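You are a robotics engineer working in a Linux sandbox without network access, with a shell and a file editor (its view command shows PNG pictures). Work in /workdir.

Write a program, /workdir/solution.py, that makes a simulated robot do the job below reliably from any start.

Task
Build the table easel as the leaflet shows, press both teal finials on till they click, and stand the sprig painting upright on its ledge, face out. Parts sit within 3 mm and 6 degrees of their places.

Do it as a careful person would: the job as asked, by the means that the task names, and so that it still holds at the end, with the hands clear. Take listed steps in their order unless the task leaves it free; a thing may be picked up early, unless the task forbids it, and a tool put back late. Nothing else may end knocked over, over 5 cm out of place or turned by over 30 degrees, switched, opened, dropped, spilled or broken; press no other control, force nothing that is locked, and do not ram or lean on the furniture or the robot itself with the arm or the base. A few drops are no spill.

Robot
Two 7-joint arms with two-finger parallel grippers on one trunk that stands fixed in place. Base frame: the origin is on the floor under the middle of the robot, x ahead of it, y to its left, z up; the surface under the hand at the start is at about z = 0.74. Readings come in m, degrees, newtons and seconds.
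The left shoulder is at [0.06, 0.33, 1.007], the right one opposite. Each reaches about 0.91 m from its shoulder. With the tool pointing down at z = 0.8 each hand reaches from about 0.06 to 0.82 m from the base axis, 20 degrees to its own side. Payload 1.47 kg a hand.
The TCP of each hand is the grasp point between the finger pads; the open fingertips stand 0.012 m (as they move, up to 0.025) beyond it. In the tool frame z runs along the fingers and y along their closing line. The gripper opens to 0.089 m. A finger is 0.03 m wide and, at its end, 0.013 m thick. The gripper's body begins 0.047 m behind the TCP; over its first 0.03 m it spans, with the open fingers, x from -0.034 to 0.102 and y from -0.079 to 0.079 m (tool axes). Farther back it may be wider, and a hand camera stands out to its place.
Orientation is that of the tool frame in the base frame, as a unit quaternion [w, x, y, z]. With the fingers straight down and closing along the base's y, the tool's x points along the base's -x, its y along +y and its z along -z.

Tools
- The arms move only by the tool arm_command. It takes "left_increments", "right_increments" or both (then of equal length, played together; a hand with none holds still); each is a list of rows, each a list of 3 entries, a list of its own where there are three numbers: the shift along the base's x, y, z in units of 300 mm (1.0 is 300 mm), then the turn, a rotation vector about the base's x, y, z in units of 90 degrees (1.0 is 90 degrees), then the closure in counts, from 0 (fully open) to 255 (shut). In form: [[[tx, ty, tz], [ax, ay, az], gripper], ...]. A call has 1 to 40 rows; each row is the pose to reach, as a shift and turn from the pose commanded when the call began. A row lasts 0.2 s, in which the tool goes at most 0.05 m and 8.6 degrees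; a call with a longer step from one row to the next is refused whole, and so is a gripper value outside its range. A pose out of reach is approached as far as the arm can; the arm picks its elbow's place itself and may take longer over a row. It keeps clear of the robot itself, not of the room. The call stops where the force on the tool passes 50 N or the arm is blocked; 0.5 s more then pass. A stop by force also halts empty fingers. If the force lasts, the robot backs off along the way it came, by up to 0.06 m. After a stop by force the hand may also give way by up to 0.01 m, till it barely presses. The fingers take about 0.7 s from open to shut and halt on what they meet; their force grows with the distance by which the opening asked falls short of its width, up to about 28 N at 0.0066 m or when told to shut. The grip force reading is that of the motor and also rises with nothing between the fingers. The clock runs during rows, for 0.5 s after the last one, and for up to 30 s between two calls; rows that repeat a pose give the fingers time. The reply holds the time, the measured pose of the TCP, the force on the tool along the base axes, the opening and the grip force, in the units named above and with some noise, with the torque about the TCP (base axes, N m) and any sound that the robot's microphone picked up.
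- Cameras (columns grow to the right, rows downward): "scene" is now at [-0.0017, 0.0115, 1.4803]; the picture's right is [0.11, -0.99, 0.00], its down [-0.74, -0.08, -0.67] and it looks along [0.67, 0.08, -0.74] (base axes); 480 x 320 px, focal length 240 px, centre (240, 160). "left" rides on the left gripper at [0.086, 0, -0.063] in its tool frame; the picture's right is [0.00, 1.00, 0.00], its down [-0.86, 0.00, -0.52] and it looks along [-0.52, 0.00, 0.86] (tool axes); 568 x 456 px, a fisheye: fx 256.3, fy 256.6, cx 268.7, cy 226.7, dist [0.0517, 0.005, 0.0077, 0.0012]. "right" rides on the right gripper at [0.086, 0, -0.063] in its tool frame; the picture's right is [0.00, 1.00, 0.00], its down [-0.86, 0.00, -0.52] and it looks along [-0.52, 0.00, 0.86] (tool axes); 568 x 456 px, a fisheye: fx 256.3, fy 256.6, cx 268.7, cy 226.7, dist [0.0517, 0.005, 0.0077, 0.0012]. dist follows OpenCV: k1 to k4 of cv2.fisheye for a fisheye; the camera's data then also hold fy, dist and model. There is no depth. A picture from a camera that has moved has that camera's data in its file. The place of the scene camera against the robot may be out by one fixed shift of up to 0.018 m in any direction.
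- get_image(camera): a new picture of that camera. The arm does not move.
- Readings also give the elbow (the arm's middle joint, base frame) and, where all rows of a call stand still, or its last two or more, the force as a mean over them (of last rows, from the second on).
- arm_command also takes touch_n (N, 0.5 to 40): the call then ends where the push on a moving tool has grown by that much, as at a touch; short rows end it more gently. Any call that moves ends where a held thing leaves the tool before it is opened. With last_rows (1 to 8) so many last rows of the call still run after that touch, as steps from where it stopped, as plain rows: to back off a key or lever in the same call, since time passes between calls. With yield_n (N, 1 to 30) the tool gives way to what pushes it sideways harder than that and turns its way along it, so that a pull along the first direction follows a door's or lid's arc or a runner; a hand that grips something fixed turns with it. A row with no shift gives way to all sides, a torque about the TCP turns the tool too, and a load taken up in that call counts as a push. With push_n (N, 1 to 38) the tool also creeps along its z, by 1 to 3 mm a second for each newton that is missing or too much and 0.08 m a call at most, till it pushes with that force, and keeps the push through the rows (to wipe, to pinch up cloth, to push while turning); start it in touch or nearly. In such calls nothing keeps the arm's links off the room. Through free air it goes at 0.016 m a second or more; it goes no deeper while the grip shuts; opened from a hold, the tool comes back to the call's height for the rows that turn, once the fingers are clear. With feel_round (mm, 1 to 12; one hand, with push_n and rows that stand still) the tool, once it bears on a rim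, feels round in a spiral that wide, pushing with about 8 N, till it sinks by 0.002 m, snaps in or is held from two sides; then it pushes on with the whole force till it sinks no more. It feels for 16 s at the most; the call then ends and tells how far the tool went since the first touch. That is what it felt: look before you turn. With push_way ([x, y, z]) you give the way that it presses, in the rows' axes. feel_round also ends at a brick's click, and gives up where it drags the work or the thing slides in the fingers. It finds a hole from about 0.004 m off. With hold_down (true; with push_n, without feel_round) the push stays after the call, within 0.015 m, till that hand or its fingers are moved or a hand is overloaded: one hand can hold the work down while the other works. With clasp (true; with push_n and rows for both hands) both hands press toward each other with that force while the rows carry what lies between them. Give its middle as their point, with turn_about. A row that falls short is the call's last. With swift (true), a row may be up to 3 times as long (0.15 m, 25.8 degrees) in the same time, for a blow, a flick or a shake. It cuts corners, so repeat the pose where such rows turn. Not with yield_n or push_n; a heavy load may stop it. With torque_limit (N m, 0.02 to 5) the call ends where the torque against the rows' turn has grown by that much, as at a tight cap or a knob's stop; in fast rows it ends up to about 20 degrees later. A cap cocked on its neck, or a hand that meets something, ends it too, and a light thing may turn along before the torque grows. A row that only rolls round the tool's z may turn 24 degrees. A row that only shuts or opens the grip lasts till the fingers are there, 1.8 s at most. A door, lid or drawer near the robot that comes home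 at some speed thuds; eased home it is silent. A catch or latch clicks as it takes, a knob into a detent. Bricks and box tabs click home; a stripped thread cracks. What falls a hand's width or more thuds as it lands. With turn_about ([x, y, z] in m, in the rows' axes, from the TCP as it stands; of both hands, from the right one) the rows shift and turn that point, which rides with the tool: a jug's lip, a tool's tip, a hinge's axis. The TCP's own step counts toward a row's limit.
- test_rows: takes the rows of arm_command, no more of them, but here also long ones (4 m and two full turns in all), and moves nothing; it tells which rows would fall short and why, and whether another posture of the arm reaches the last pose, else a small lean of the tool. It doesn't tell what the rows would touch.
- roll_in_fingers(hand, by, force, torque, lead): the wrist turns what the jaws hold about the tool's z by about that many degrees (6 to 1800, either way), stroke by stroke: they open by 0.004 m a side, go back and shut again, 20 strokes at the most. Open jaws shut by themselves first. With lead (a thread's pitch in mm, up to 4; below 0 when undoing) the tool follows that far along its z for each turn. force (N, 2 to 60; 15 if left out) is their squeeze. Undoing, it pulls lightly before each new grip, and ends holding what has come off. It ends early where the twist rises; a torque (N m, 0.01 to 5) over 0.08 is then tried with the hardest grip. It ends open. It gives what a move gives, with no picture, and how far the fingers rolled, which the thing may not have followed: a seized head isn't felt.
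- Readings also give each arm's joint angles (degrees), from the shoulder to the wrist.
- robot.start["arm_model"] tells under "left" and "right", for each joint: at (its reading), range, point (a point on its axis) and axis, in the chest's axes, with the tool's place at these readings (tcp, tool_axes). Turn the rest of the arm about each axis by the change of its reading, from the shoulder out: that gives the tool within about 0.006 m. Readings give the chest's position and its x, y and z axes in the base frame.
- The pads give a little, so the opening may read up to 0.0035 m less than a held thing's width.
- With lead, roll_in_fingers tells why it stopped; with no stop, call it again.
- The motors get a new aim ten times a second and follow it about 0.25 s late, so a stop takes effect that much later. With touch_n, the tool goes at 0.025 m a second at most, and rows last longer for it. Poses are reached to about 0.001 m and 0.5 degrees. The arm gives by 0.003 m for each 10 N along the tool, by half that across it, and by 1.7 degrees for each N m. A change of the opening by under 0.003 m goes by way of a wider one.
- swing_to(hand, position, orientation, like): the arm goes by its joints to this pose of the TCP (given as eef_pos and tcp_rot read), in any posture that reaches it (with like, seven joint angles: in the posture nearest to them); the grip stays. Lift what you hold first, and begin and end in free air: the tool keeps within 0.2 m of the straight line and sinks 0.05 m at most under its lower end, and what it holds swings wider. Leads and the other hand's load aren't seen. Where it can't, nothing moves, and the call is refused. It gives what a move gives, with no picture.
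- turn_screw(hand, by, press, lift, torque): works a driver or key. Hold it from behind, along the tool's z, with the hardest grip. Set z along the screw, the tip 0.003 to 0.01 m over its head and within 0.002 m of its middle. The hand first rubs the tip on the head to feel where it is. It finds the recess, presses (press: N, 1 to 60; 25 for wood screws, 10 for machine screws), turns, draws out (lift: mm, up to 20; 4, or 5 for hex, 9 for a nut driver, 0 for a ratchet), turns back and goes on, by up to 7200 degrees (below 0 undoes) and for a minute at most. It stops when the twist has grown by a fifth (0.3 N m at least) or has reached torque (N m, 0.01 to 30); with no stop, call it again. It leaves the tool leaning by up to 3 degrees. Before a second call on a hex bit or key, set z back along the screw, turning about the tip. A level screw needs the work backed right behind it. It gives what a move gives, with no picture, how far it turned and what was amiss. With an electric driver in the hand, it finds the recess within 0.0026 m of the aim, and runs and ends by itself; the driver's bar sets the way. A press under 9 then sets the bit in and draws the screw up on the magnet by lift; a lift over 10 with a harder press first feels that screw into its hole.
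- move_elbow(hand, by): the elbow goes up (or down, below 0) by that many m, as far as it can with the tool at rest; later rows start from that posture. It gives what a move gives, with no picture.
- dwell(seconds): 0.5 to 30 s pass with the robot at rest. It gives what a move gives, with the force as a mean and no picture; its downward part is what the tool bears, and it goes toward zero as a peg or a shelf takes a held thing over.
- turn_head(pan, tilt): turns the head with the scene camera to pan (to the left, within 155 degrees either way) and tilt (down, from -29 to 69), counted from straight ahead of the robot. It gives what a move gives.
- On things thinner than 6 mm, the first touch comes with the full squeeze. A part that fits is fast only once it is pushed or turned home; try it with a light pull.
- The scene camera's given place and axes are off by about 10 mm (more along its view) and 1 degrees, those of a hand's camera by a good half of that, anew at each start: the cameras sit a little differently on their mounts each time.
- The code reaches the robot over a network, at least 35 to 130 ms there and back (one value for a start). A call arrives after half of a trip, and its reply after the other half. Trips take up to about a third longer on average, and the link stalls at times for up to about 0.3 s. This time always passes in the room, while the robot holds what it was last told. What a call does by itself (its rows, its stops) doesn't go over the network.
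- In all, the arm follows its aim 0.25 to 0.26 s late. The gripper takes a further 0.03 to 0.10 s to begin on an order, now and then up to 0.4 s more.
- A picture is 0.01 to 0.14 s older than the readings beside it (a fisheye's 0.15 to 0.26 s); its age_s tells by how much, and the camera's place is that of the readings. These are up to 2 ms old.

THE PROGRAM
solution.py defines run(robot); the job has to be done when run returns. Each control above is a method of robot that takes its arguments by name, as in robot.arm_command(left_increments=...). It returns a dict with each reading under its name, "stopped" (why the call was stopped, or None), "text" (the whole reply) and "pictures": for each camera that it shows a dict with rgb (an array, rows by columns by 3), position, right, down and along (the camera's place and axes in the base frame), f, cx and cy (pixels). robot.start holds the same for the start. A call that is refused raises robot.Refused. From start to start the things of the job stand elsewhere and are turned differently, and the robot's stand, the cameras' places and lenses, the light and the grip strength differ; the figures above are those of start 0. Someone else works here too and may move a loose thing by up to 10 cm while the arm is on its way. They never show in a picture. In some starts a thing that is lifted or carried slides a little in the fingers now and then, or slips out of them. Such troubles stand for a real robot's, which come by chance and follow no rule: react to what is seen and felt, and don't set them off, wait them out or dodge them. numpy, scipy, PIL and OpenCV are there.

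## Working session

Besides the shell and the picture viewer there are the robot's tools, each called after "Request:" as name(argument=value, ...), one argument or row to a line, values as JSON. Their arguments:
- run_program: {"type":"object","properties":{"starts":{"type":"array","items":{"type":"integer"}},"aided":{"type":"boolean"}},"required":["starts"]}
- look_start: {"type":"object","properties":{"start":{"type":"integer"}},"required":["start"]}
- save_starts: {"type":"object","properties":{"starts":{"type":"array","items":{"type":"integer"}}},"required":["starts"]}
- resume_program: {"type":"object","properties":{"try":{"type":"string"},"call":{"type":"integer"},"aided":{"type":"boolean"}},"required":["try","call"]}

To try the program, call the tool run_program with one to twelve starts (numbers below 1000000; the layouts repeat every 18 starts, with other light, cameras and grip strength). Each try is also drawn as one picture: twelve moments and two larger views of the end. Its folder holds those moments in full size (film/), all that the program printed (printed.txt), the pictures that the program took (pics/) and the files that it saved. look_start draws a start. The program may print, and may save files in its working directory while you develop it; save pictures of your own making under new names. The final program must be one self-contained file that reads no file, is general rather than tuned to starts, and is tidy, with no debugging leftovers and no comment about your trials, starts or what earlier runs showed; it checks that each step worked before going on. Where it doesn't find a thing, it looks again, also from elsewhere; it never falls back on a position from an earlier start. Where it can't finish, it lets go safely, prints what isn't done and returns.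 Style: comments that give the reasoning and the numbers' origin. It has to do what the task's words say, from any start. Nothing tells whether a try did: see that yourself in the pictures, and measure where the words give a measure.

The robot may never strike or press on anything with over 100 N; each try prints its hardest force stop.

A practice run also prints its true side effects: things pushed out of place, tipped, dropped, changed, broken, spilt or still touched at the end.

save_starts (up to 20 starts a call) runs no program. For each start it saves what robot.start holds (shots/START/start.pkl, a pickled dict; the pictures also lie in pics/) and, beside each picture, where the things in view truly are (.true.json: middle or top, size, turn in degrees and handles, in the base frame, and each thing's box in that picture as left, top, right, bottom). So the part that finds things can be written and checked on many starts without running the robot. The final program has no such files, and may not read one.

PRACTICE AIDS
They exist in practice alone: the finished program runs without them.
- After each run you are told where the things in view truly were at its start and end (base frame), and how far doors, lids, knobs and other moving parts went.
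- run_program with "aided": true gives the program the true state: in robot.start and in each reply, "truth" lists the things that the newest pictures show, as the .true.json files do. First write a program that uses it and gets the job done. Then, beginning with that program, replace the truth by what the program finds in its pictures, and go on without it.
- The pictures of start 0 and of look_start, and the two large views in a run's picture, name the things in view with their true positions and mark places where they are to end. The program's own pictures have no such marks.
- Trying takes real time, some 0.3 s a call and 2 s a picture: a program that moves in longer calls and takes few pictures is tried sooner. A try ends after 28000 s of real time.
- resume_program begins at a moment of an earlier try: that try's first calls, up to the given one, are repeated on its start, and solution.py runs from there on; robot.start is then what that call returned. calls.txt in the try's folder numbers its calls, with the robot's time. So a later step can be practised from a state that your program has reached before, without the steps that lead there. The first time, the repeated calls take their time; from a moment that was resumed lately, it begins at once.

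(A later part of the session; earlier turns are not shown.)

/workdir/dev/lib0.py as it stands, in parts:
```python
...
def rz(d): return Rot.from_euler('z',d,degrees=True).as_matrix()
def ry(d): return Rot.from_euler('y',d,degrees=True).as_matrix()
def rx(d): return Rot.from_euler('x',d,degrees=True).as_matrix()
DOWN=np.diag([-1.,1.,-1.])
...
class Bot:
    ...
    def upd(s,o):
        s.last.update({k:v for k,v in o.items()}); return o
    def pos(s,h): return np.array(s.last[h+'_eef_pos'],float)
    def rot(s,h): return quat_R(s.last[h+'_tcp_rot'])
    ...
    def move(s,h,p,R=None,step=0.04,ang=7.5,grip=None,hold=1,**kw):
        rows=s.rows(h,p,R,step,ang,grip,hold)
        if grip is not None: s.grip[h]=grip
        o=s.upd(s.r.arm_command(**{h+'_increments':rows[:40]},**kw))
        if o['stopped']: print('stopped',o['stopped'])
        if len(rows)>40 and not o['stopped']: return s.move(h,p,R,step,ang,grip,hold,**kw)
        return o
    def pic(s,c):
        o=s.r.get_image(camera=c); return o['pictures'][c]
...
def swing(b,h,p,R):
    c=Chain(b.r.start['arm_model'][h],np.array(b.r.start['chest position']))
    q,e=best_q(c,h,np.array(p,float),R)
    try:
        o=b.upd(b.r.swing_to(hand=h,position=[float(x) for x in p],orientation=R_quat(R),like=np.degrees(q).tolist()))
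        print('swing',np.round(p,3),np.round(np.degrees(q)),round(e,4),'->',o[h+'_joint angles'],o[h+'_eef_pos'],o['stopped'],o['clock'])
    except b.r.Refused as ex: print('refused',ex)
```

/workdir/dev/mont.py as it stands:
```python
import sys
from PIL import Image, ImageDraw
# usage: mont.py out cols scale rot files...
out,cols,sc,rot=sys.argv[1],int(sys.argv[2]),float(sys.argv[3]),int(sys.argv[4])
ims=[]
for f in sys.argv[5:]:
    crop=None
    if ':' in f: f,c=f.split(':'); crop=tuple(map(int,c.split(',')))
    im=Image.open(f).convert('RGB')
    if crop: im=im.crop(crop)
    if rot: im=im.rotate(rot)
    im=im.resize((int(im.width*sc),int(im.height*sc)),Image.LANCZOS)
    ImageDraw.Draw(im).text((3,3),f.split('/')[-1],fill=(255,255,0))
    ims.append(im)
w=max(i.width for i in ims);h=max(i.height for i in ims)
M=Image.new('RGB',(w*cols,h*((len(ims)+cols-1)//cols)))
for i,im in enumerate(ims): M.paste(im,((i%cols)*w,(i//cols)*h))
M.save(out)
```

View /workdir/pics/a.png

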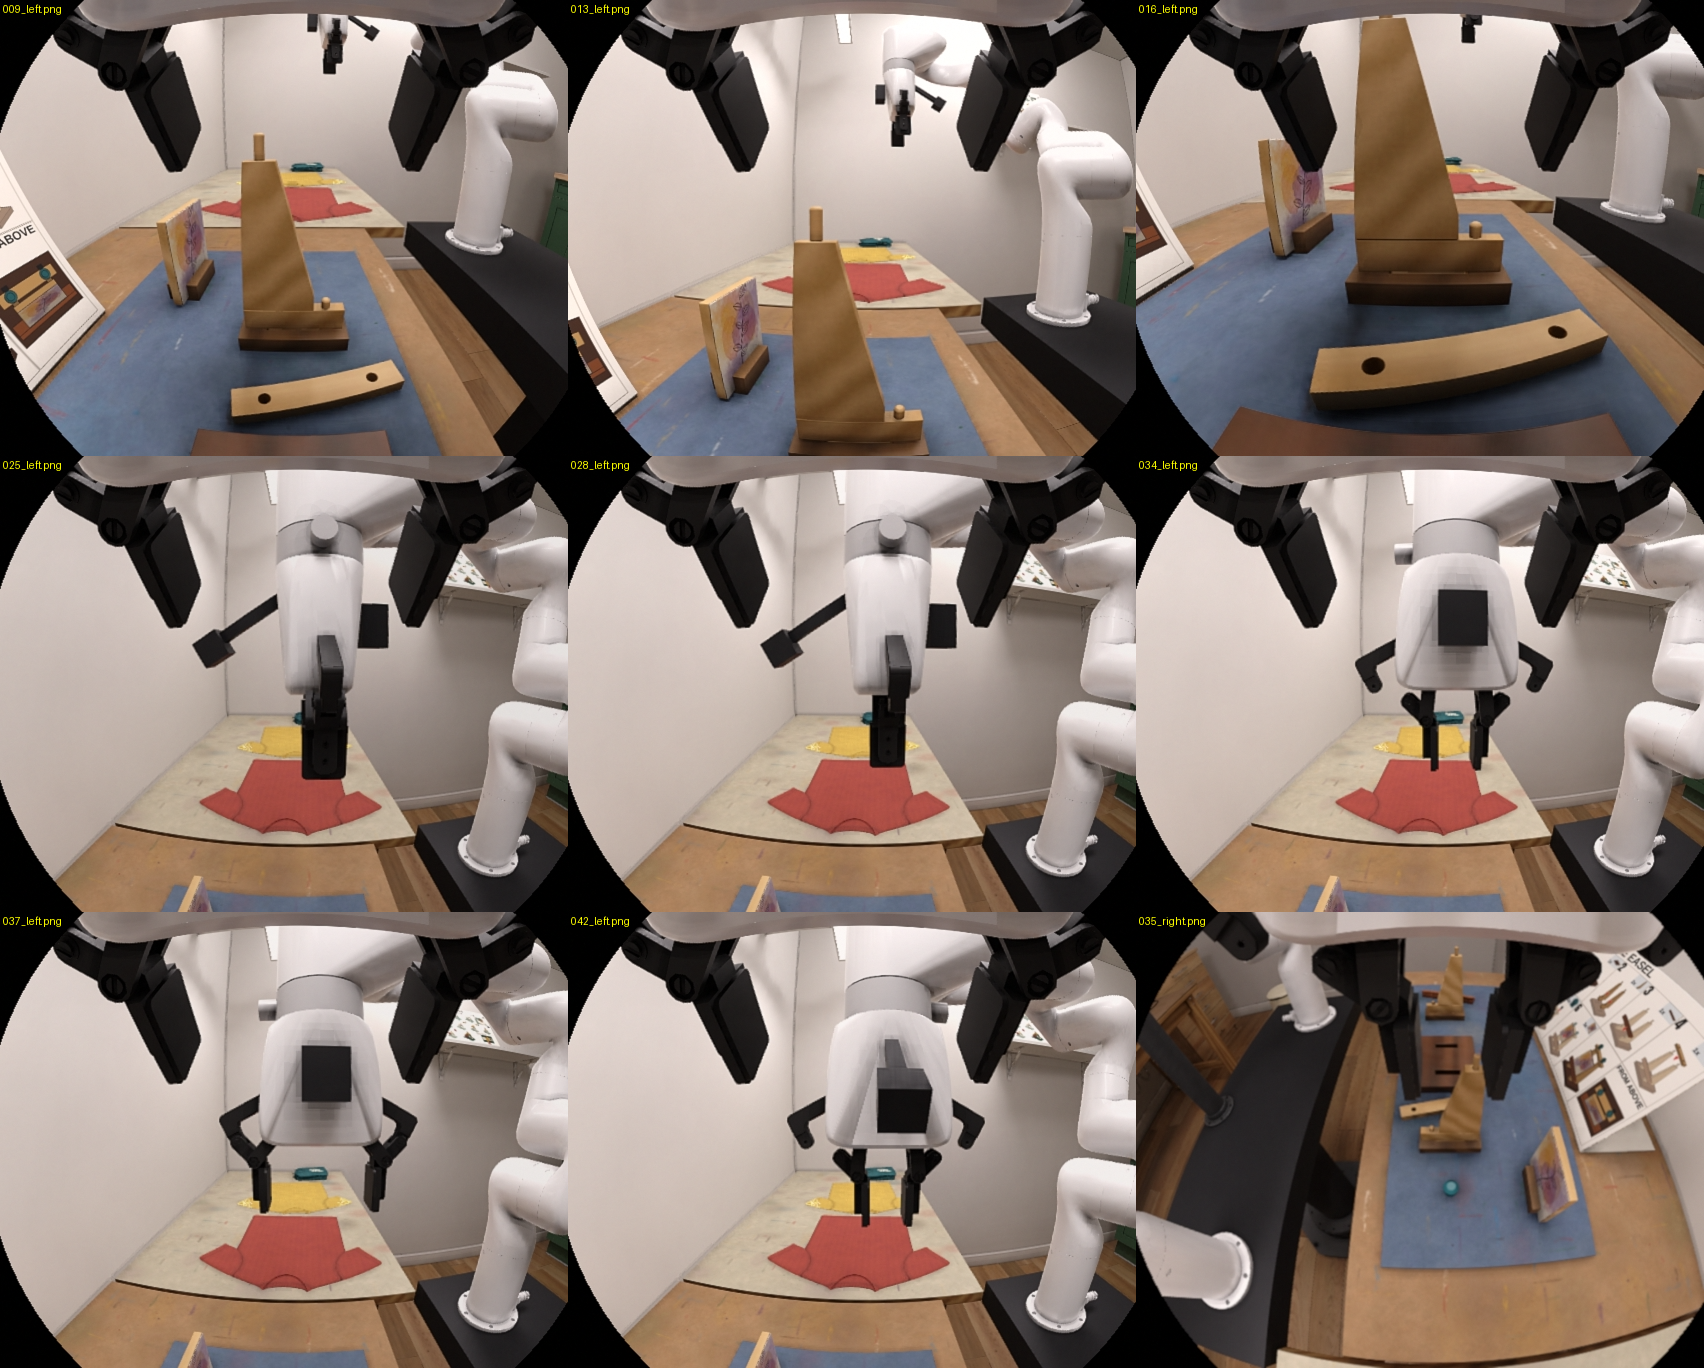

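```bash
cd /workdir; cat > dev/cam.py <<'EOF'
import numpy as np, cv2, json, glob
from scipy.spatial.transform import Rotation as Rot
from scipy.optimize import least_squares
np.set_printoptions(precision=4,suppress=True,linewidth=160)
def load(f):
    d=json.load(open(f[:-4]+'.json')); d['rgb']=cv2.imread(f)[:,:,::-1].copy(); d['name']=f
    for k in ('position','right','down','along'): d[k]=np.array(d[k],float)
    return d
class View:
    def __init__(s,d,corr=np.zeros(6)):
        s.d=d; s.rgb=d['rgb']; s.fx=d['f']; s.fy=d.get('fy',d['f']); s.c=np.array([d['cx'],d['cy']]); s.k=d.get('dist')
        s.R0=Rot.from_matrix(np.array([d['right'],d['down'],d['along']]).T).as_matrix(); s.p0=np.array(d['position']); s.set(corr)
    def set(s,corr):
        s.R=s.R0@Rot.from_rotvec(corr[3:]).as_matrix(); s.p=s.p0+s.R0@corr[:3]; return s
    def proj(s,X):
        c=(np.asarray(X)-s.p)@s.R
        if s.k is None: return c[...,:2]/c[...,2:]*[s.fx,s.fy]+s.c
        r=np.hypot(c[...,0],c[...,1])+1e-12; t=np.arctan2(r,c[...,2]); t2=t*t; k=s.k
        td=t*(1+t2*(k[0]+t2*(k[1]+t2*(k[2]+t2*k[3]))))
        return c[...,:2]*(td/r)[...,None]*[s.fx,s.fy]+s.c
    def cray(s,uv):
        m=(np.asarray(uv,float)-s.c)/[s.fx,s.fy]
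        if s.k is None:
            v=np.concatenate([m,np.ones_like(m[...,:1])],-1); return v/np.linalg.norm(v,axis=-1,keepdims=True)
        td=np.linalg.norm(m,axis=-1)+1e-12; t=td.copy(); k=s.k
        for _ in range(8):
            t2=t*t; t=t-(t*(1+t2*(k[0]+t2*(k[1]+t2*(k[2]+t2*k[3]))))-td)/(1+t2*(3*k[0]+t2*(5*k[1]+t2*(7*k[2]+t2*9*k[3]))))
        return np.concatenate([m*(np.sin(t)/td)[...,None],np.cos(t)[...,None]],-1)
    def ray(s,uv): return s.cray(uv)@s.R.T
    def onplane(s,uv,o,n):
        r=s.ray(uv); return s.p+r*(((np.array(o)-s.p)@n)/(r@np.array(n,float)))[...,None]
    def ortho(s,o,ex,ey,w,h,res):
        g=np.stack(np.meshgrid(np.arange(w),np.arange(h)),-1)*res
        X=np.array(o)+g[...,:1]*np.array(ex)+g[...,1:]*np.array(ey)
        uv=s.proj(X).astype(np.float32)
        return cv2.remap(s.rgb,uv[...,0],uv[...,1],cv2.INTER_CUBIC)
EOF
cat > dev/ba.py <<'EOF'
import sys; sys.path.insert(0,'dev')
from cam import *
def ba(files,verbose=True):
    V=[View(load(f)) for f in files]
    sift=cv2.SIFT_create(contrastThreshold=0.015,enable_precise_upscale=True)
    F=[]
    for v in V:
        g=cv2.cvtColor(v.rgb,cv2.COLOR_RGB2GRAY)
        k,d=sift.detectAndCompute(g,None); uv=np.array([x.pt for x in k]); F.append((uv,d))
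    M=[]
    bf=cv2.BFMatcher()
    for i in range(len(V)):
        for j in range(i):
            if np.linalg.norm(V[i].p-V[j].p)<0.03: continue
            m=[a for a,b in bf.knnMatch(F[i][1],F[j][1],k=2) if a.distance<0.7*b.distance]
            if not m: continue
            a=F[i][0][[x.queryIdx for x in m]]; b=F[j][0][[x.trainIdx for x in m]]
            keep=np.linalg.norm(a-b,axis=1)>3
            M.append([i,j,V[i].cray(a[keep]),V[j].cray(b[keep])])
    def res(c):
        for v in V: v.set(c)
        out=[]
        for i,j,a,b in M:
            ra=a@V[i].R.T; rb=b@V[j].R.T; t=V[j].p-V[i].p
            na=np.cross(t,ra); nb=np.cross(t,rb)
            out.append(np.sum(na*rb,1)/np.sqrt(np.sum(na**2,1)+np.sum(nb**2,1)+1e-12)*256)
        return np.concatenate(out)
    c=np.zeros(6)
    for fs in (3,1,0.4):
        c=least_squares(res,c,loss='cauchy',f_scale=fs,x_scale=0.001).x
        r=res(c)
        if verbose: print(fs,c[:3]*1000,np.degrees(c[3:]),len(r),(abs(r)<1).sum(),np.median(abs(r)))
    return c
if __name__=='__main__':
    for pat in sys.argv[1:]: print(list(ba(sorted(glob.glob(pat)))))
EOF
python3 dev/ba.py 'runs/003_start8/pics/*_left.png' 'runs/004_start8/pics/*_left.png' 'runs/005_start8/pics/0[012]*_left.png' 'runs/00[345]_start8/pics/0[012]*_left.png' 'runs/00[45]_start8/pics/*_right.png'
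```

```text
3 [-405.1636    7.72     24.9275] [-3.2565 -0.0257 -0.1411] 2315 1636 0.38473936889501986
1 [-412.6148    8.8101   27.2288] [-3.5255 -0.0357 -0.1658] 2315 1633 0.3778913463611808
0.4 [-411.8381    9.4094   28.3287] [-3.6601 -0.0216 -0.1689] 2315 1633 0.3780742223187953
[np.float64(-0.41183806546256163), np.float64(0.009409377515652847), np.float64(0.028328747838197936), np.float64(-0.06388051775885305), np.float64(-0.00037764302557844403), np.float64(-0.0029477765107559224)]
3 [-2.2114  2.2159 -0.7635] [-0.0149  0.2683 -0.1818] 2451 1231 0.9252951568873493
1 [-1.6547 -0.0421  1.3487] [-0.105   0.1448 -0.1488] 2451 1251 0.8637932352123368
0.4 [-1.3298 -0.134   1.7786] [-0.0916  0.0742 -0.1236] 2451 1247 0.8573191507745181
[np.float64(-0.0013297887506928544), np.float64(-0.00013403698170058907), np.float64(0.0017785819587840506), np.float64(-0.001599425005904179), np.float64(0.0012952540366475164), np.float64(-0.0021580385136479026)]
3 [ -5.119  -12.1048   3.1317] [-1.6028  0.4852  0.0972] 1136 383 7.250509533059237
1 [-2.9705 -2.1459  2.9914] [-0.2655  0.1423 -0.0254] 1136 475 8.954551356999799
0.4 [-2.3948 -1.0202  2.9157] [-0.1208  0.0936 -0.053 ] 1136 471 9.200144156847193
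[np.float64(-0.0023948282700805112), np.float64(-0.0010202265151520006), np.float64(0.0029156975211072546), np.float64(-0.002107783165024768), np.float64(0.0016342180719025295), np.float64(-0.0009247272658517754)]
3 [-2.2768 -1.388   2.5941] [-0.2106  0.1366 -0.107 ] 14054 7385 0.8294586899415735
1 [-1.9767 -1.0024  2.4242] [-0.1694  0.1027 -0.1155] 14054 7400 0.8197367491246339
0.4 [-1.8879 -0.8611  2.3605] [-0.1586  0.0975 -0.1101] 14054 7385 0.8263680873272693
[np.float64(-0.001887910734139943), np.float64(-0.0008610846310800278), np.float64(0.0023604794598010882), np.float64(-0.0027682426117900207), np.float64(0.0017024544362991083), np.float64(-0.0019216960980319338)]
3 [ 7.4723 -2.124  -1.7083] [0.1055 0.6216 0.3546] 2829 1817 0.33716629744659665
1 [ 8.007  -1.4857 -1.4536] [0.1843 0.5571 0.3737] 2829 1824 0.32248733394271045
0.4 [ 8.0853 -1.3875 -1.4514] [0.1945 0.5479 0.3864] 2829 1824 0.3222329898565144
[np.float64(0.008085313690088), np.float64(-0.0013875246435414515), np.float64(-0.00145138148054525), np.float64(0.0033942156594357303), np.float64(0.009562839154235947), np.float64(0.006744580590991945)]
```

```bash
cd /workdir; cat > dev/grid.py <<'EOF'
from cam import *
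def gridimg(v,o,ex,ey,W,H,res=0.0002,a0=0,b0=0,sa=1,sb=1,step=10):
    """ortho image; labels in mm: a0+sa*i*res"""
    w,h=int(W/res),int(H/res)
    im=v.ortho(o,ex,ey,w,h,res).copy()
    im=np.clip(255*(im/255.)**0.75,0,255).astype(np.uint8)
    for k in range(0,int(W*1000)+1,step):
        x=int(round(k/1000/res)); 
        im[::3,min(x,w-1)]=(0,255,0); cv2.putText(im,str(int(round(a0+sa*k))),(x+2,12),0,0.4,(255,0,0),1)
    for k in range(0,int(H*1000)+1,step):
        y=int(round(k/1000/res)); im[min(y,h-1),::3]=(0,255,0); cv2.putText(im,str(int(round(b0+sb*k))),(2,y-2),0,0.4,(255,0,0),1)
    return im
def save(f,ims,axis=1):
    m=max(i.shape[1-axis] for i in ims)
    ims=[np.pad(i,((0,m-i.shape[0]),(0,4),(0,0)) if axis==1 else ((0,4),(0,m-i.shape[1]),(0,0))) for i in ims]
    cv2.imwrite(f,np.concatenate(ims,axis)[:,:,::-1])
CL=np.r_[np.array([-1.89,-0.86,2.36])/1000,np.radians([-0.159,0.0975,-0.11])]
CR=np.r_[np.array([8.085,-1.39,-1.45])/1000,np.radians([0.1945,0.548,0.386])]
EOF
cat > dev/t2.py <<'EOF'
from grid import *
ims=[]
for n in (9,13,16):
    v=View(load(f'runs/005_start8/pics/{n:03d}_left.png'),CL)
    ims.append(gridimg(v,[0.432-0.06,-0.084,0.94],[1,0,0],[0,0,-1],0.115,0.2,0.0002,-60,940,1,-1))
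save('pics/a.png',ims)
EOF
PYTHONPATH=dev python3 dev/t2.py
```

```text
Traceback (most recent call last):
  File "/workdir/dev/t2.py", line 1, in <module>
    from grid import *
  File "/workdir/dev/grid.py", line 1, in <module>
    from cam import *
  File "/workdir/dev/cam.py", line 1, in <module>
    import numpy as np, cv2, json, glob
ModuleNotFoundError: No module named 'cv2'
```

View /workdir/pics/a.png

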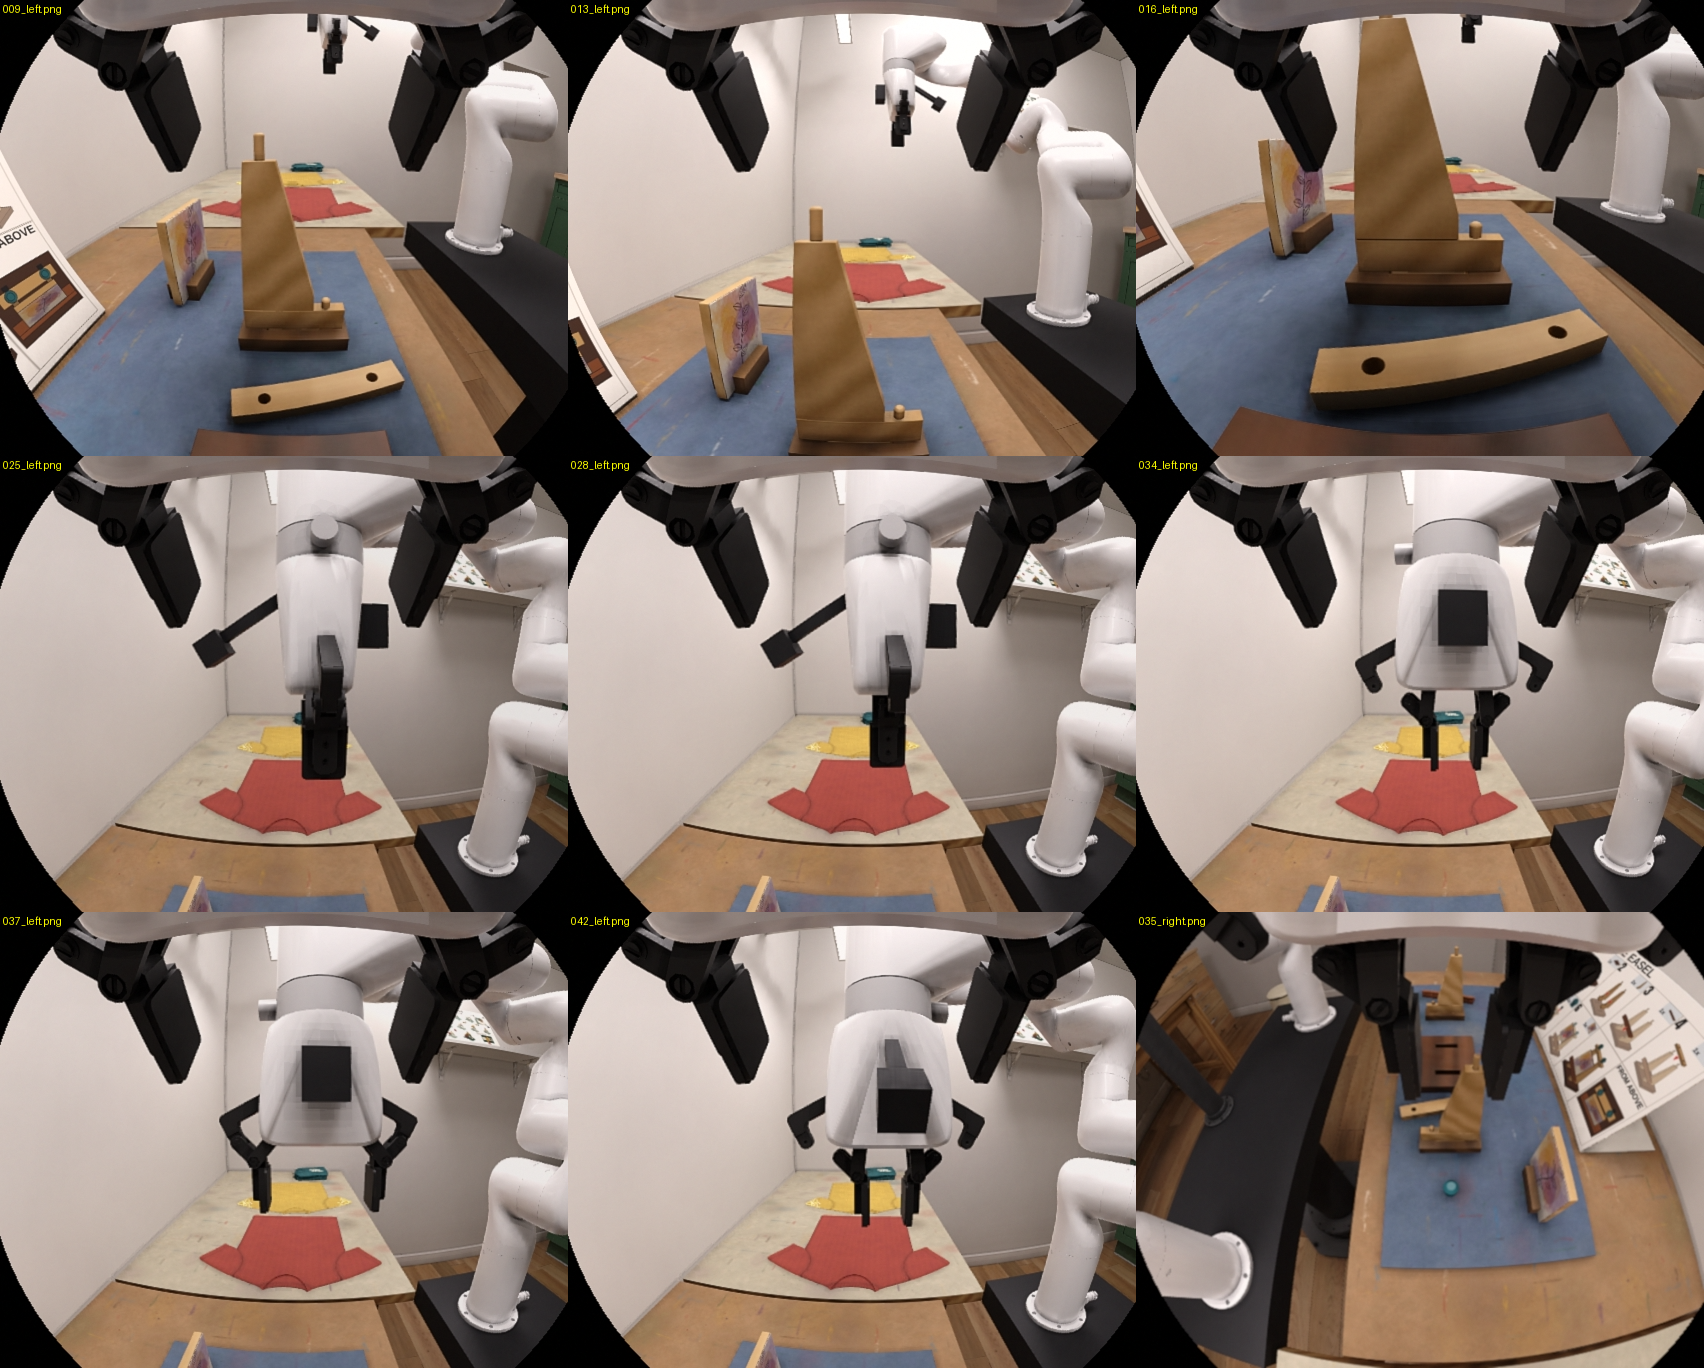

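```bash
cd /workdir; python3 dev/t2.py && echo ok
```

```text
ok
```

View /workdir/pics/a.png

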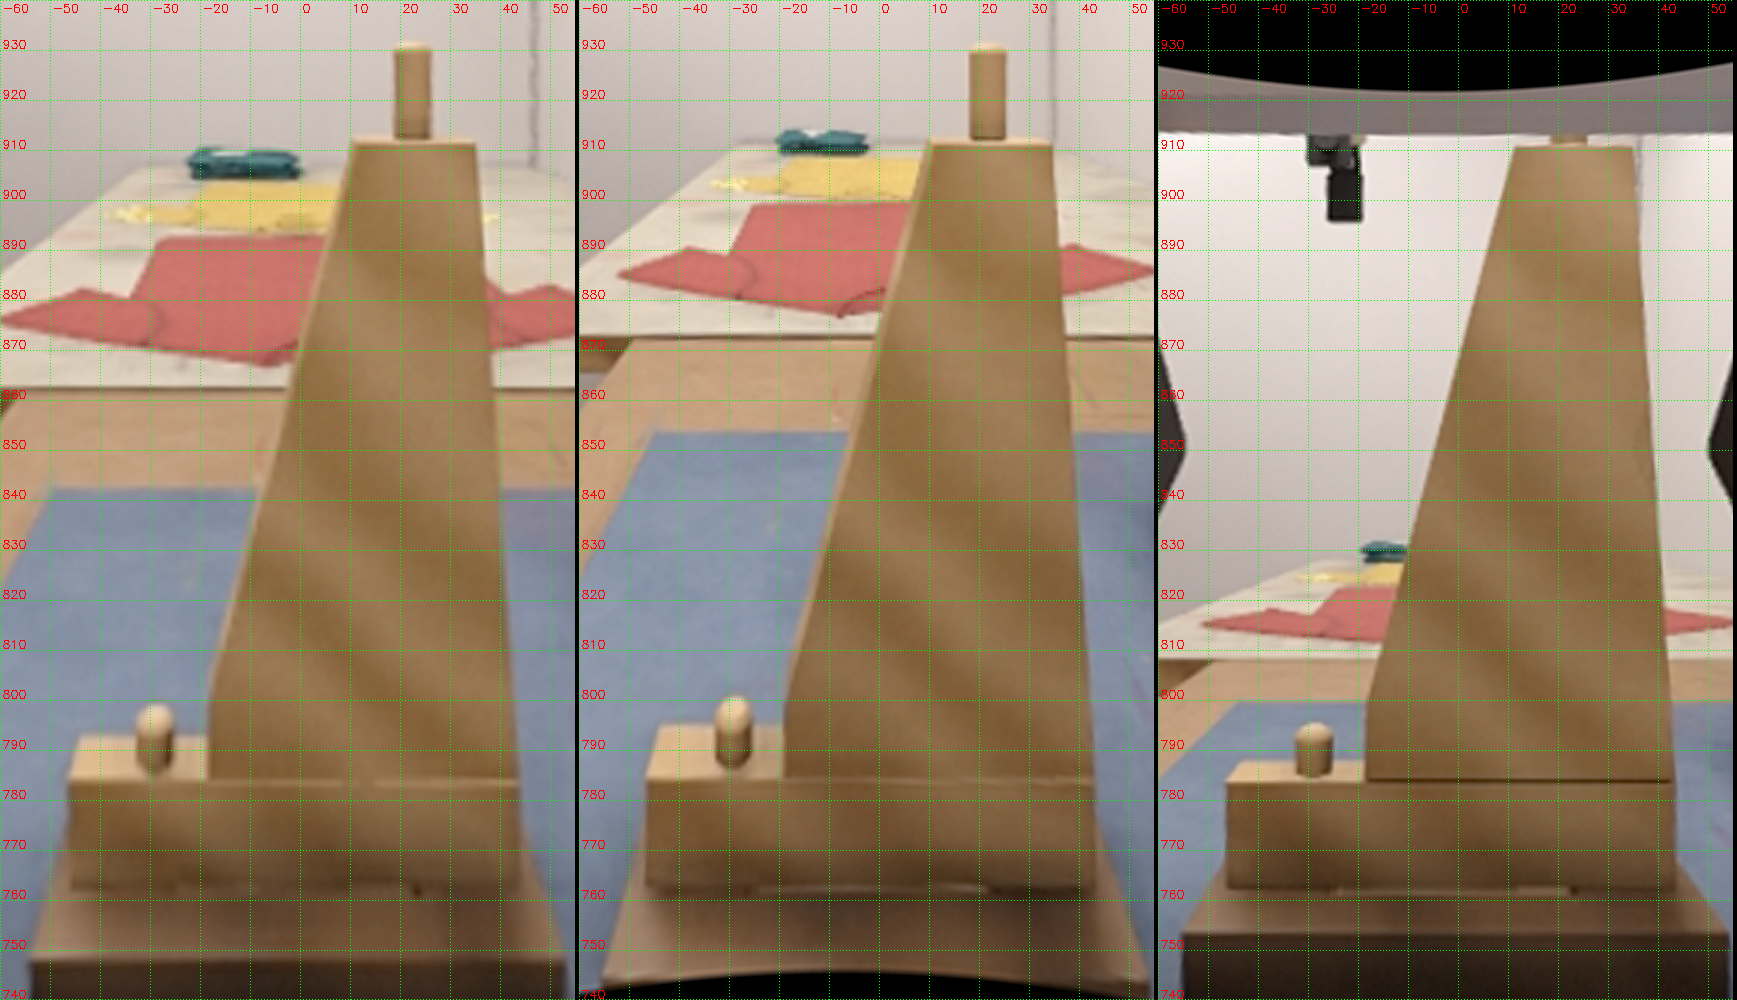

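```bash
cd /workdir; cat dev/lib0.py dev/kin.py > solution.py; cat >> solution.py <<'EOF'
def run(robot):
    np.set_printoptions(precision=2,suppress=True,linewidth=150)
    b=Bot(robot)
    def V(h,p,R,sw=False):
        if sw: swing(b,h,p,R)
        else: b.move(h,p,R,hold=2)
        b.pic(h)
    b.move('right',[0.3,-0.5,1.1],DOWN)
    b.move('left',[0.44,0.3,1.1],DOWN)
    V('left',[0.43,0.3,1.0],rz(180)@DOWN,True)
    V('left',[0.45,0.25,0.99],rz(90)@DOWN)
    V('left',[0.40,0.15,0.99],rz(30)@ry(-10)@DOWN)
    V('left',[0.43,0.1,0.98],rz(120)@ry(25)@DOWN)
    V('left',[0.43,0.1,0.98],rz(200)@rx(25)@DOWN)
    V('left',[0.43,0.15,0.98],rz(270)@ry(-20)@DOWN)
    V('left',[0.43,0.1,0.98],rz(180)@DOWN)
    V('left',[0.43,0.1,0.85],rz(180)@DOWN)
    V('left',[0.41,0.1,0.82],rz(180)@ry(10)@DOWN)
    V('left',[0.43,0.1,0.85],rz(180)@DOWN)
    V('left',[0.43,0.1,0.85],rz(90)@DOWN)
    V('left',[0.43,0.1,0.85],rz(180)@DOWN)
    # precision test
    p0=b.pos('left'); R0=b.rot('left'); cmd=np.zeros(3)
    for d in [(0,0,0),(0,0,0),(0.3,0,0),(0.3,0,0),(0.3,0,0),(0.3,0,0),(0.3,0,0),(-0.3,0,0),(-0.3,0,0),(-0.3,0,0),(-0.3,0,0),(-0.3,0,0),(0,0.5,0),(0,0.5,0),(0,0.5,0),(0,-0.5,0),(0,-0.5,0),(0,-.5,0),(0,0,-5),(0,0,-5),(0,0,-5),(0,0,-5),(0,0,20),(10,0,0),(-10,0,0),(-10,0,0),(10,0,0),(0,10,0),(0,-10,0),(0,-10,0),(0,10,0),(0,0,0),(0,0,0)]:
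        cmd+=d
        o=b.upd(robot.arm_command(left_increments=[[[x/300 for x in d],[0,0,0],0]]*2))
        print(cmd,(b.pos('left')-p0)*1000-cmd,Rot.from_matrix(b.rot('left')@R0.T).as_rotvec(degrees=True),o['left_ft_force'])
    print(o['text'])
    V('left',[0.43,0.1,1.0],rz(180)@DOWN)
    V('left',[0.44,0.40,1.0],rz(163)@DOWN)
    V('left',[0.44,0.40,0.83],rz(163)@DOWN)
    V('left',[0.44,0.42,0.83],rz(253)@DOWN)
    V('left',[0.44,0.42,0.83],rz(163)@DOWN)
    V('left',[0.44,0.41,0.80],rz(163)@ry(20)@DOWN)
    b.move('left',[0.44,0.42,1.05],rz(180)@DOWN)
EOF
```

```text
(no output)
```

Request:
run_program(
  starts=[8],
  aided=true,
)

```text
start 8: the program ran to its end; ended at 89 s after 72 calls; force stops 0; side effects: none; picture: runs/006_start8/film.png
truly, at the start (base frame, m): easel side middle [0.432, 0.29, 0.841], turned -90.0 degrees; easel side middle [0.432, -0.09, 0.841], turned -90.0 degrees; easel ledge middle [0.445, 0.393, 0.756], turned -17.0 degrees; easel top rail middle [0.411, -0.02, 0.752], turned -168.0 degrees; sprig painting middle [0.567, -0.18, 0.801], turned -90.0 degrees; teal finial middle [0.318, 0.104, 0.751], turned 18.0 degrees; teal finial middle [0.431, -0.176, 0.757], turned 168.0 degrees; easel base middle [0.432, 0.1, 0.755], turned -90.0 degrees; blue project board middle [0.492, 0.1, 0.754], turned -90.0 degrees; table easel leaflet middle [0.762, 0.1, 0.873], turned -90.0 degrees
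truly, at the end (base frame, m): easel side middle [0.432, 0.29, 0.841], turned -90.0 degrees; easel side middle [0.432, -0.09, 0.841], turned -90.0 degrees; easel ledge middle [0.445, 0.393, 0.756], turned -17.0 degrees; easel top rail middle [0.411, -0.02, 0.752], turned -168.0 degrees; sprig painting middle [0.567, -0.18, 0.801], turned -90.0 degrees; teal finial middle [0.318, 0.104, 0.751], turned 18.0 degrees; teal finial middle [0.431, -0.176, 0.757], turned 168.0 degrees; red t-shirt middle [0.462, -0.65, 0.742]; easel base middle [0.432, 0.1, 0.755], turned -90.0 degrees
[ 0.11 -0.    0.  ] [0.2, -0.9, 0.0]
[0.6 0.  0. ] [-0.8  0.1 -0.1] [ 0.11 -0.    0.  ] [0.1, -0.6, 0.1]
[0.3 0.  0. ] [-0.4  0.2 -0.1] [ 0.11 -0.    0.  ] [0.4, 0.6, -1.1]
[-0.  0.  0.] [-0.1  0.2 -0.1] [ 0.11 -0.    0.  ] [0.5, -0.5, -0.1]
[-0.   0.5  0. ] [-0.1 -0.3 -0.1] [ 0.11 -0.    0.  ] [-0.3, -0.3, -0.4]
[-0.  1.  0.] [-0.1  0.1  0. ] [ 0.11 -0.    0.  ] [-0.1, 0.3, 0.5]
[-0.   1.5  0. ] [-0.1 -0.5  0. ] [ 0.11 -0.    0.  ] [1.0, 0.5, 1.0]
[-0.  1.  0.] [ 0. -1.  1.] [ 0.11 -0.    0.  ] [-1.0, -0.1, 0.2]
[-0.   0.5  0. ] [ 0.  -0.3  0.9] [ 0.11 -0.    0.  ] [-0.3, -0.3, 0.0]
[-0.  0.  0.] [0.  0.  0.1] [0.11 0.11 0.  ] [-0.7, -0.2, 0.1]
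[-0.  0. -5.] [0.  0.2 0.8] [ 0.11 -0.    0.  ] [0.5, 0.8, 0.4]
[ -0.   0. -10.] [0.  0.  0.8] [0.11 0.11 0.  ] [-0.2, 0.7, 0.1]
[ -0.   0. -15.] [ 0.  -0.6  0.3] [0.11 0.11 0.  ] [-0.2, 0.2, 0.1]
[ -0.   0. -20.] [-0.1 -0.8  1.2] [ 0.11 -0.    0.  ] [0.2, -0.1, 0.9]
[-0.  0.  0.] [-0.8  0.2  1. ] [0. 0. 0.] [0.7, 0.1, -0.7]
[10.  0.  0.] [0.2 0.3 0.9] [0.11 0.11 0.  ] [0.5, 0.0, 0.3]
[0. 0. 0.] [0.2 0.5 1.9] [ 0.11 -0.    0.  ] [0.1, 1.2, -0.1]
[-10.   0.   0.] [ 0.5 -0.2  0.8] [0. 0. 0.] [0.4, 0.2, -0.4]
[0. 0. 0.] [-0.7  0.8  1.1] [0.   0.11 0.  ] [-0.2, -1.0, 1.2]
[ 0. 10.  0.] [-0.7  0.5  1.3] [0. 0. 0.] [-0.5, -0.8, -0.5]
[0. 0. 0.] [-1.  -1.   0.9] [0.11 0.11 0.  ] [0.3, -1.2, 0.2]
[  0. -10.   0.] [-0.4 -0.6  0.2] [ 0.11 -0.    0.  ] [0.5, -0.4, 0.6]
[0. 0. 0.] [-0.6 -0.2  0.6] [ 0.11 -0.    0.  ] [-0.3, -0.5, 0.6]
[0. 0. 0.] [-0.7  0.   0.5] [ 0.11 -0.    0.  ] [-0.7, 0.6, -0.5]
[0. 0. 0.] [-0.6  0.   0.5] [ 0.11 -0.    0.  ] [-0.2, -0.6, 0.1]
clock: 71.2
left_eef_pos: [0.4293, 0.1002, 0.8492]
left_tcp_rot: [-0.001, 1.0, 0.0, 0.001]
left_ft_force: [-0.2, -0.6, 0.1]
left_mean force: [0.08, -0.11, -0.11]
left_wrist_torque: [-0.01, 0.02, 0.03]
left_width: 0.0887
left_grasp_force: 0.1
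left_joint angles: [11.5, 3.7, 20.5, 134.0, -2.1, 42.5, 33.4]
left_elbow: [0.1221, 0.299, 1.2944]
right_eef_pos: [0.3031, -0.5012, 1.101]
right_tcp_rot: [0.0, 0.0, 1.0, 0.0]
right_ft_force: [-1.2, -0.3, 0.2]
right_mean force: [0.29, -0.21, -0.37]
right_wrist_torque: [0.01, -0.02, 0.0]
right_width: 0.0887
right_grasp_force: 0.1
right_joint angles: [53.4, -67.1, -40.6, 121.2, -40.8, 113.3, -163.9]
right_elbow: [-0.0648, -0.5533, 1.1587]
left joints allow a turn about the tool's z of: [210.0, -140.0]
chest position: [0.0002, -0.0002, 1.0072]
chest axes: [[1.0, 0.0, 0.0], [0.0, 1.0, 0.0], [0.0, 0.0, 1.0]]
head pan, tilt: [3.1, 56.2]
```

```bash
cd /workdir; cat > dev/calib.py <<'EOF'
from cam import *
import time
def usable(v):
    """pixels that show the room: inside the lens circle, off the hand"""
    h,w=v.rgb.shape[:2]
    uv=np.stack(np.meshgrid(np.arange(w),np.arange(h)),-1).astype(float)
    c=v.cray(uv)
    ok=c[...,2]>np.cos(np.radians(58))
    hand=(uv[...,1]>v.c[1]+45)&(np.abs(uv[...,0]-v.c[0])>70)|(uv[...,1]>v.c[1]+160)
    return ok&~hand
def calibrate(V,z0=0.746,verbose=True,c0=None):
    res=0.001; half=10
    corr=np.zeros(6) if c0 is None else c0.copy()
    grey=[cv2.cvtColor(v.rgb,cv2.COLOR_RGB2GRAY).astype(np.float32) for v in V]
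    mask=usable(V[0]).astype(np.uint8)
    cx=np.mean([v.p0 for v in V],0); o=np.array([0.25,cx[1]-0.4,z0]); W,H=600,800
    g=np.stack(np.meshgrid(np.arange(W),np.arange(H)),-1)*res
    X=np.concatenate([g,np.zeros((H,W,1))],-1)+o
    for rnd,S in enumerate((22,5,4)):
        O=[];Mk=[]
        for v,gr in zip(V,grey):
            v.set(corr); uv=v.proj(X).astype(np.float32)
            im=cv2.remap(gr,uv[...,0],uv[...,1],cv2.INTER_CUBIC)
            m=cv2.remap(mask,uv[...,0],uv[...,1],cv2.INTER_NEAREST)
            d=X-v.p; m[np.linalg.norm(d,axis=2)>0.42]=0
            im=np.log(np.maximum(im,0)+12)
            O.append(cv2.GaussianBlur(im,(0,0),0.9)-cv2.GaussianBlur(im,(0,0),5)); Mk.append(cv2.erode(m,np.ones((2*half+5,)*2,np.uint8)))
        obs=[]
        for i in range(len(V)):
            pts=cv2.goodFeaturesToTrack(O[i],250,0.002,14,mask=Mk[i],blockSize=9)
            if pts is None: continue
            for x,y in pts[:,0].astype(int):
                if min(x,y)<half+S or x>=W-half-S or y>=H-half-S: continue
                T=O[i][y-half:y+half+1,x-half:x+half+1]
                for j in range(len(V)):
                    if j==i or not Mk[j][y,x]: continue
                    r=cv2.matchTemplate(O[j][y-half-S:y+half+S+1,x-half-S:x+half+S+1],T,cv2.TM_CCOEFF_NORMED)
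                    _,best,_,(a,b)=cv2.minMaxLoc(r)
                    if best<0.8 or min(a,b)==0 or max(a,b)==2*S: continue
                    n=r[b-1:b+2,a-1:a+2].astype(float)
                    gx=(n[1,2]-n[1,0])/2; gy=(n[2,1]-n[0,1])/2
                    Hs=-np.array([[n[1,2]-2*n[1,1]+n[1,0],(n[2,2]-n[2,0]-n[0,2]+n[0,0])/4],[0,n[2,1]-2*n[1,1]+n[0,1]]]); Hs[1,0]=Hs[0,1]
                    if np.linalg.eigvalsh(Hs)[0]<0.02: continue
                    dx,dy=np.linalg.solve(Hs,[gx,gy])
                    obs.append((i,j,x,y,x+a-S+dx,y+b-S+dy,best))
        obs=np.array(obs); I=obs[:,0].astype(int); J=obs[:,1].astype(int)
        def camray(K,xy):
            P=np.c_[xy*res,np.zeros(len(xy))]+o
            d=P-np.array([v.p for v in V])[K]; return np.einsum('ni,nij->nj',d,np.array([v.R for v in V])[K])
        A=camray(I,obs[:,2:4]); B=camray(J,obs[:,4:6])
        def resid(c):
            for v in V: v.set(c)
            Rs=np.array([v.R for v in V]); Ps=np.array([v.p for v in V])
            ra=np.einsum('nij,nj->ni',Rs[I],A); rb=np.einsum('nij,nj->ni',Rs[J],B); t=Ps[J]-Ps[I]
            na=np.cross(t,ra); nb=np.cross(t,rb)
            return np.r_[np.sum(na*rb,1)/np.sqrt(np.sum(na**2,1)+np.sum(nb**2,1)+1e-12)*1000,c[:3]/0.005*0.2,c[3:]/0.01*0.2]
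        for fs in ((1.5,0.5) if rnd==0 else (0.2,)):
            sol=least_squares(resid,corr,loss='cauchy',f_scale=fs,x_scale=0.001); corr=sol.x
        r=resid(corr)[:-6]
        Rs=np.array([v.R for v in V]); Ps=np.array([v.p for v in V])
        ra=np.einsum('nij,nj->ni',Rs[I],A); rb=np.einsum('nij,nj->ni',Rs[J],B); t=Ps[J]-Ps[I]
        n=np.cross(ra,rb); s=np.sum(np.cross(t,rb)*n,1)/np.sum(n*n,1); z=(Ps[I]+ra*s[:,None])[:,2]
        sd=np.sqrt(np.diag(np.linalg.inv(sol.jac.T@sol.jac)))*0.15
        if verbose: print(rnd,corr[:3]*1000,np.degrees(corr[3:]),len(r),(abs(r)<0.5).sum(),round(np.median(abs(r)),3),'sd',sd[:3]*1000,'z',np.percentile(z[abs(r)<0.3],[10,25,50,75,90]))
    return corr
if __name__=='__main__':
    import sys
    fs=sorted(glob.glob('runs/006_start8/pics/*_left.png')); print([f[-12:-9] for f in fs])
    for sel in (fs[:8],fs[1:7],fs[:4],fs[4:8],fs[:8]+fs[13:15]):
        t=time.time(); calibrate([View(load(f)) for f in sel]); print(time.time()-t)
EOF
python3 dev/calib.py
```

```text
['000', '005', '007', '010', '012', '015', '017', '020', '022', '024', '026', '029', '031', '072', '075', '077', '080', '082', '085']
0 [-1.6081 -0.4283  2.295 ] [-0.0907  0.0181  0.0093] 643 553 0.179 sd [0.0651 0.0828 0.0435] z [0.7445 0.7455 0.7472 0.7578 0.7619]
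1 [-1.6602 -0.2249  2.3231] [-0.0575  0.0179  0.0035] 437 397 0.137 sd [0.1113 0.1454 0.0686] z [0.7423 0.7453 0.746  0.7535 0.7587]
2 [-1.628  -0.2819  2.343 ] [-0.0656  0.0112  0.0003] 388 357 0.13 sd [0.1175 0.1503 0.0715] z [0.7426 0.7453 0.7459 0.7472 0.7579]
10.723222732543945
0 [-1.7455 -0.6263  1.9391] [-0.1844  0.0403  0.0144] 366 317 0.181 sd [0.0789 0.1065 0.0642] z [0.7451 0.7461 0.7473 0.7585 0.763 ]
1 [-1.913  -0.4189  1.8284] [-0.1602  0.0517  0.0225] 215 195 0.133 sd [0.136  0.1944 0.1181] z [0.7423 0.7457 0.7465 0.7472 0.7487]
2 [-1.9034 -0.4834  1.8157] [-0.1694  0.0495  0.0231] 190 176 0.118 sd [0.1376 0.2075 0.1219] z [0.7424 0.7456 0.7463 0.747  0.7475]
5.19554328918457
0 [-0.579  -0.3505  2.5276] [-0.1174 -0.1513  0.093 ] 109 93 0.253 sd [0.2953 0.7146 1.0629] z [0.7452 0.746  0.7466 0.7594 0.7626]
1 [-1.0895  1.2729 -0.3904] [-0.0921 -0.1526  0.2738] 62 57 0.135 sd [0.5181 1.3331 1.5708] z [0.7449 0.7478 0.7482 0.7489 0.7492]
2 [-1.0054  1.2842 -0.4669] [-0.0951 -0.1703  0.2873] 61 56 0.151 sd [0.5435 1.3854 1.6069] z [0.747  0.7479 0.7484 0.7489 0.7492]
2.3519768714904785
0 [-1.7411 -0.5105  2.4018] [-0.0261  0.0713 -0.0335] 238 216 0.11 sd [0.1067 0.1537 0.1831] z [0.7436 0.7447 0.7551 0.7564 0.7618]
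1 [-1.6686 -0.6862  1.926 ] [-0.0428  0.0513 -0.03  ] 172 165 0.071 sd [0.1486 0.2302 0.2773] z [0.7428 0.7441 0.7465 0.755  0.7589]
2 [-1.7001 -0.7718  1.9898] [-0.0512  0.0551 -0.0215] 151 146 0.064 sd [0.154  0.2417 0.2926] z [0.7428 0.7439 0.7447 0.7549 0.7587]
2.833190679550171
0 [-1.6953 -0.2939  2.1977] [-0.0914  0.0244  0.0296] 992 860 0.17 sd [0.0566 0.0695 0.0369] z [0.7447 0.746  0.7549 0.7597 0.7637]
1 [-1.75   -0.2152  2.1724] [-0.0831  0.0235  0.0254] 699 616 0.149 sd [0.0985 0.1189 0.0579] z [0.7424 0.7457 0.7467 0.7576 0.7618]
2 [-1.7508 -0.27    2.1808] [-0.0918  0.0219  0.0261] 633 568 0.146 sd [0.1004 0.1227 0.0631] z [0.743  0.7457 0.7466 0.7565 0.7613]
12.665704250335693
```

```bash
cd /workdir; sed -i 's/^CL=.*/CL=np.r_[np.array([-1.72,-0.3,2.2])\/1000,np.radians([-0.09,0.022,0.02])]/' dev/grid.py; cat > dev/t2.py <<'EOF'
from grid import *
ims=[]
for n in (22,29):
    v=View(load(f'runs/006_start8/pics/{n:03d}_left.png'),CL)
    ims.append(gridimg(v,[0.432+0.07,0.1+0.09,0.764],[0,-1,0],[-1,0,0],0.18,0.14,0.00022,90,70,-1,-1))
save('pics/a.png',ims)
a=cv2.imread('pics/a.png')[:,:,::-1]
ims=[]
c,s=np.cos(np.radians(-17)),np.sin(np.radians(-17)); ex=np.array([c,s,0]); ey=np.array([s,-c,0])
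for n,z in ((77,0.756),(80,0.756)):
    v=View(load(f'runs/006_start8/pics/{n:03d}_left.png'),CL)
    ims.append(gridimg(v,np.array([0.445,0.393,z])-0.09*ex-0.03*ey,ex,ey,0.18,0.06,0.00022,-90,-30,1,1))
save('pics/b.png',ims)
b=cv2.imread('pics/b.png')[:,:,::-1]
save('pics/a.png',[a,b],0)
EOF
python3 dev/t2.py; python3 dev/mont.py pics/b.png 2 1.5 180 runs/006_start8/pics/085_left.png:130,20,430,340 runs/006_start8/pics/024_left.png:100,20,450,340
```

```text
(no output)
```

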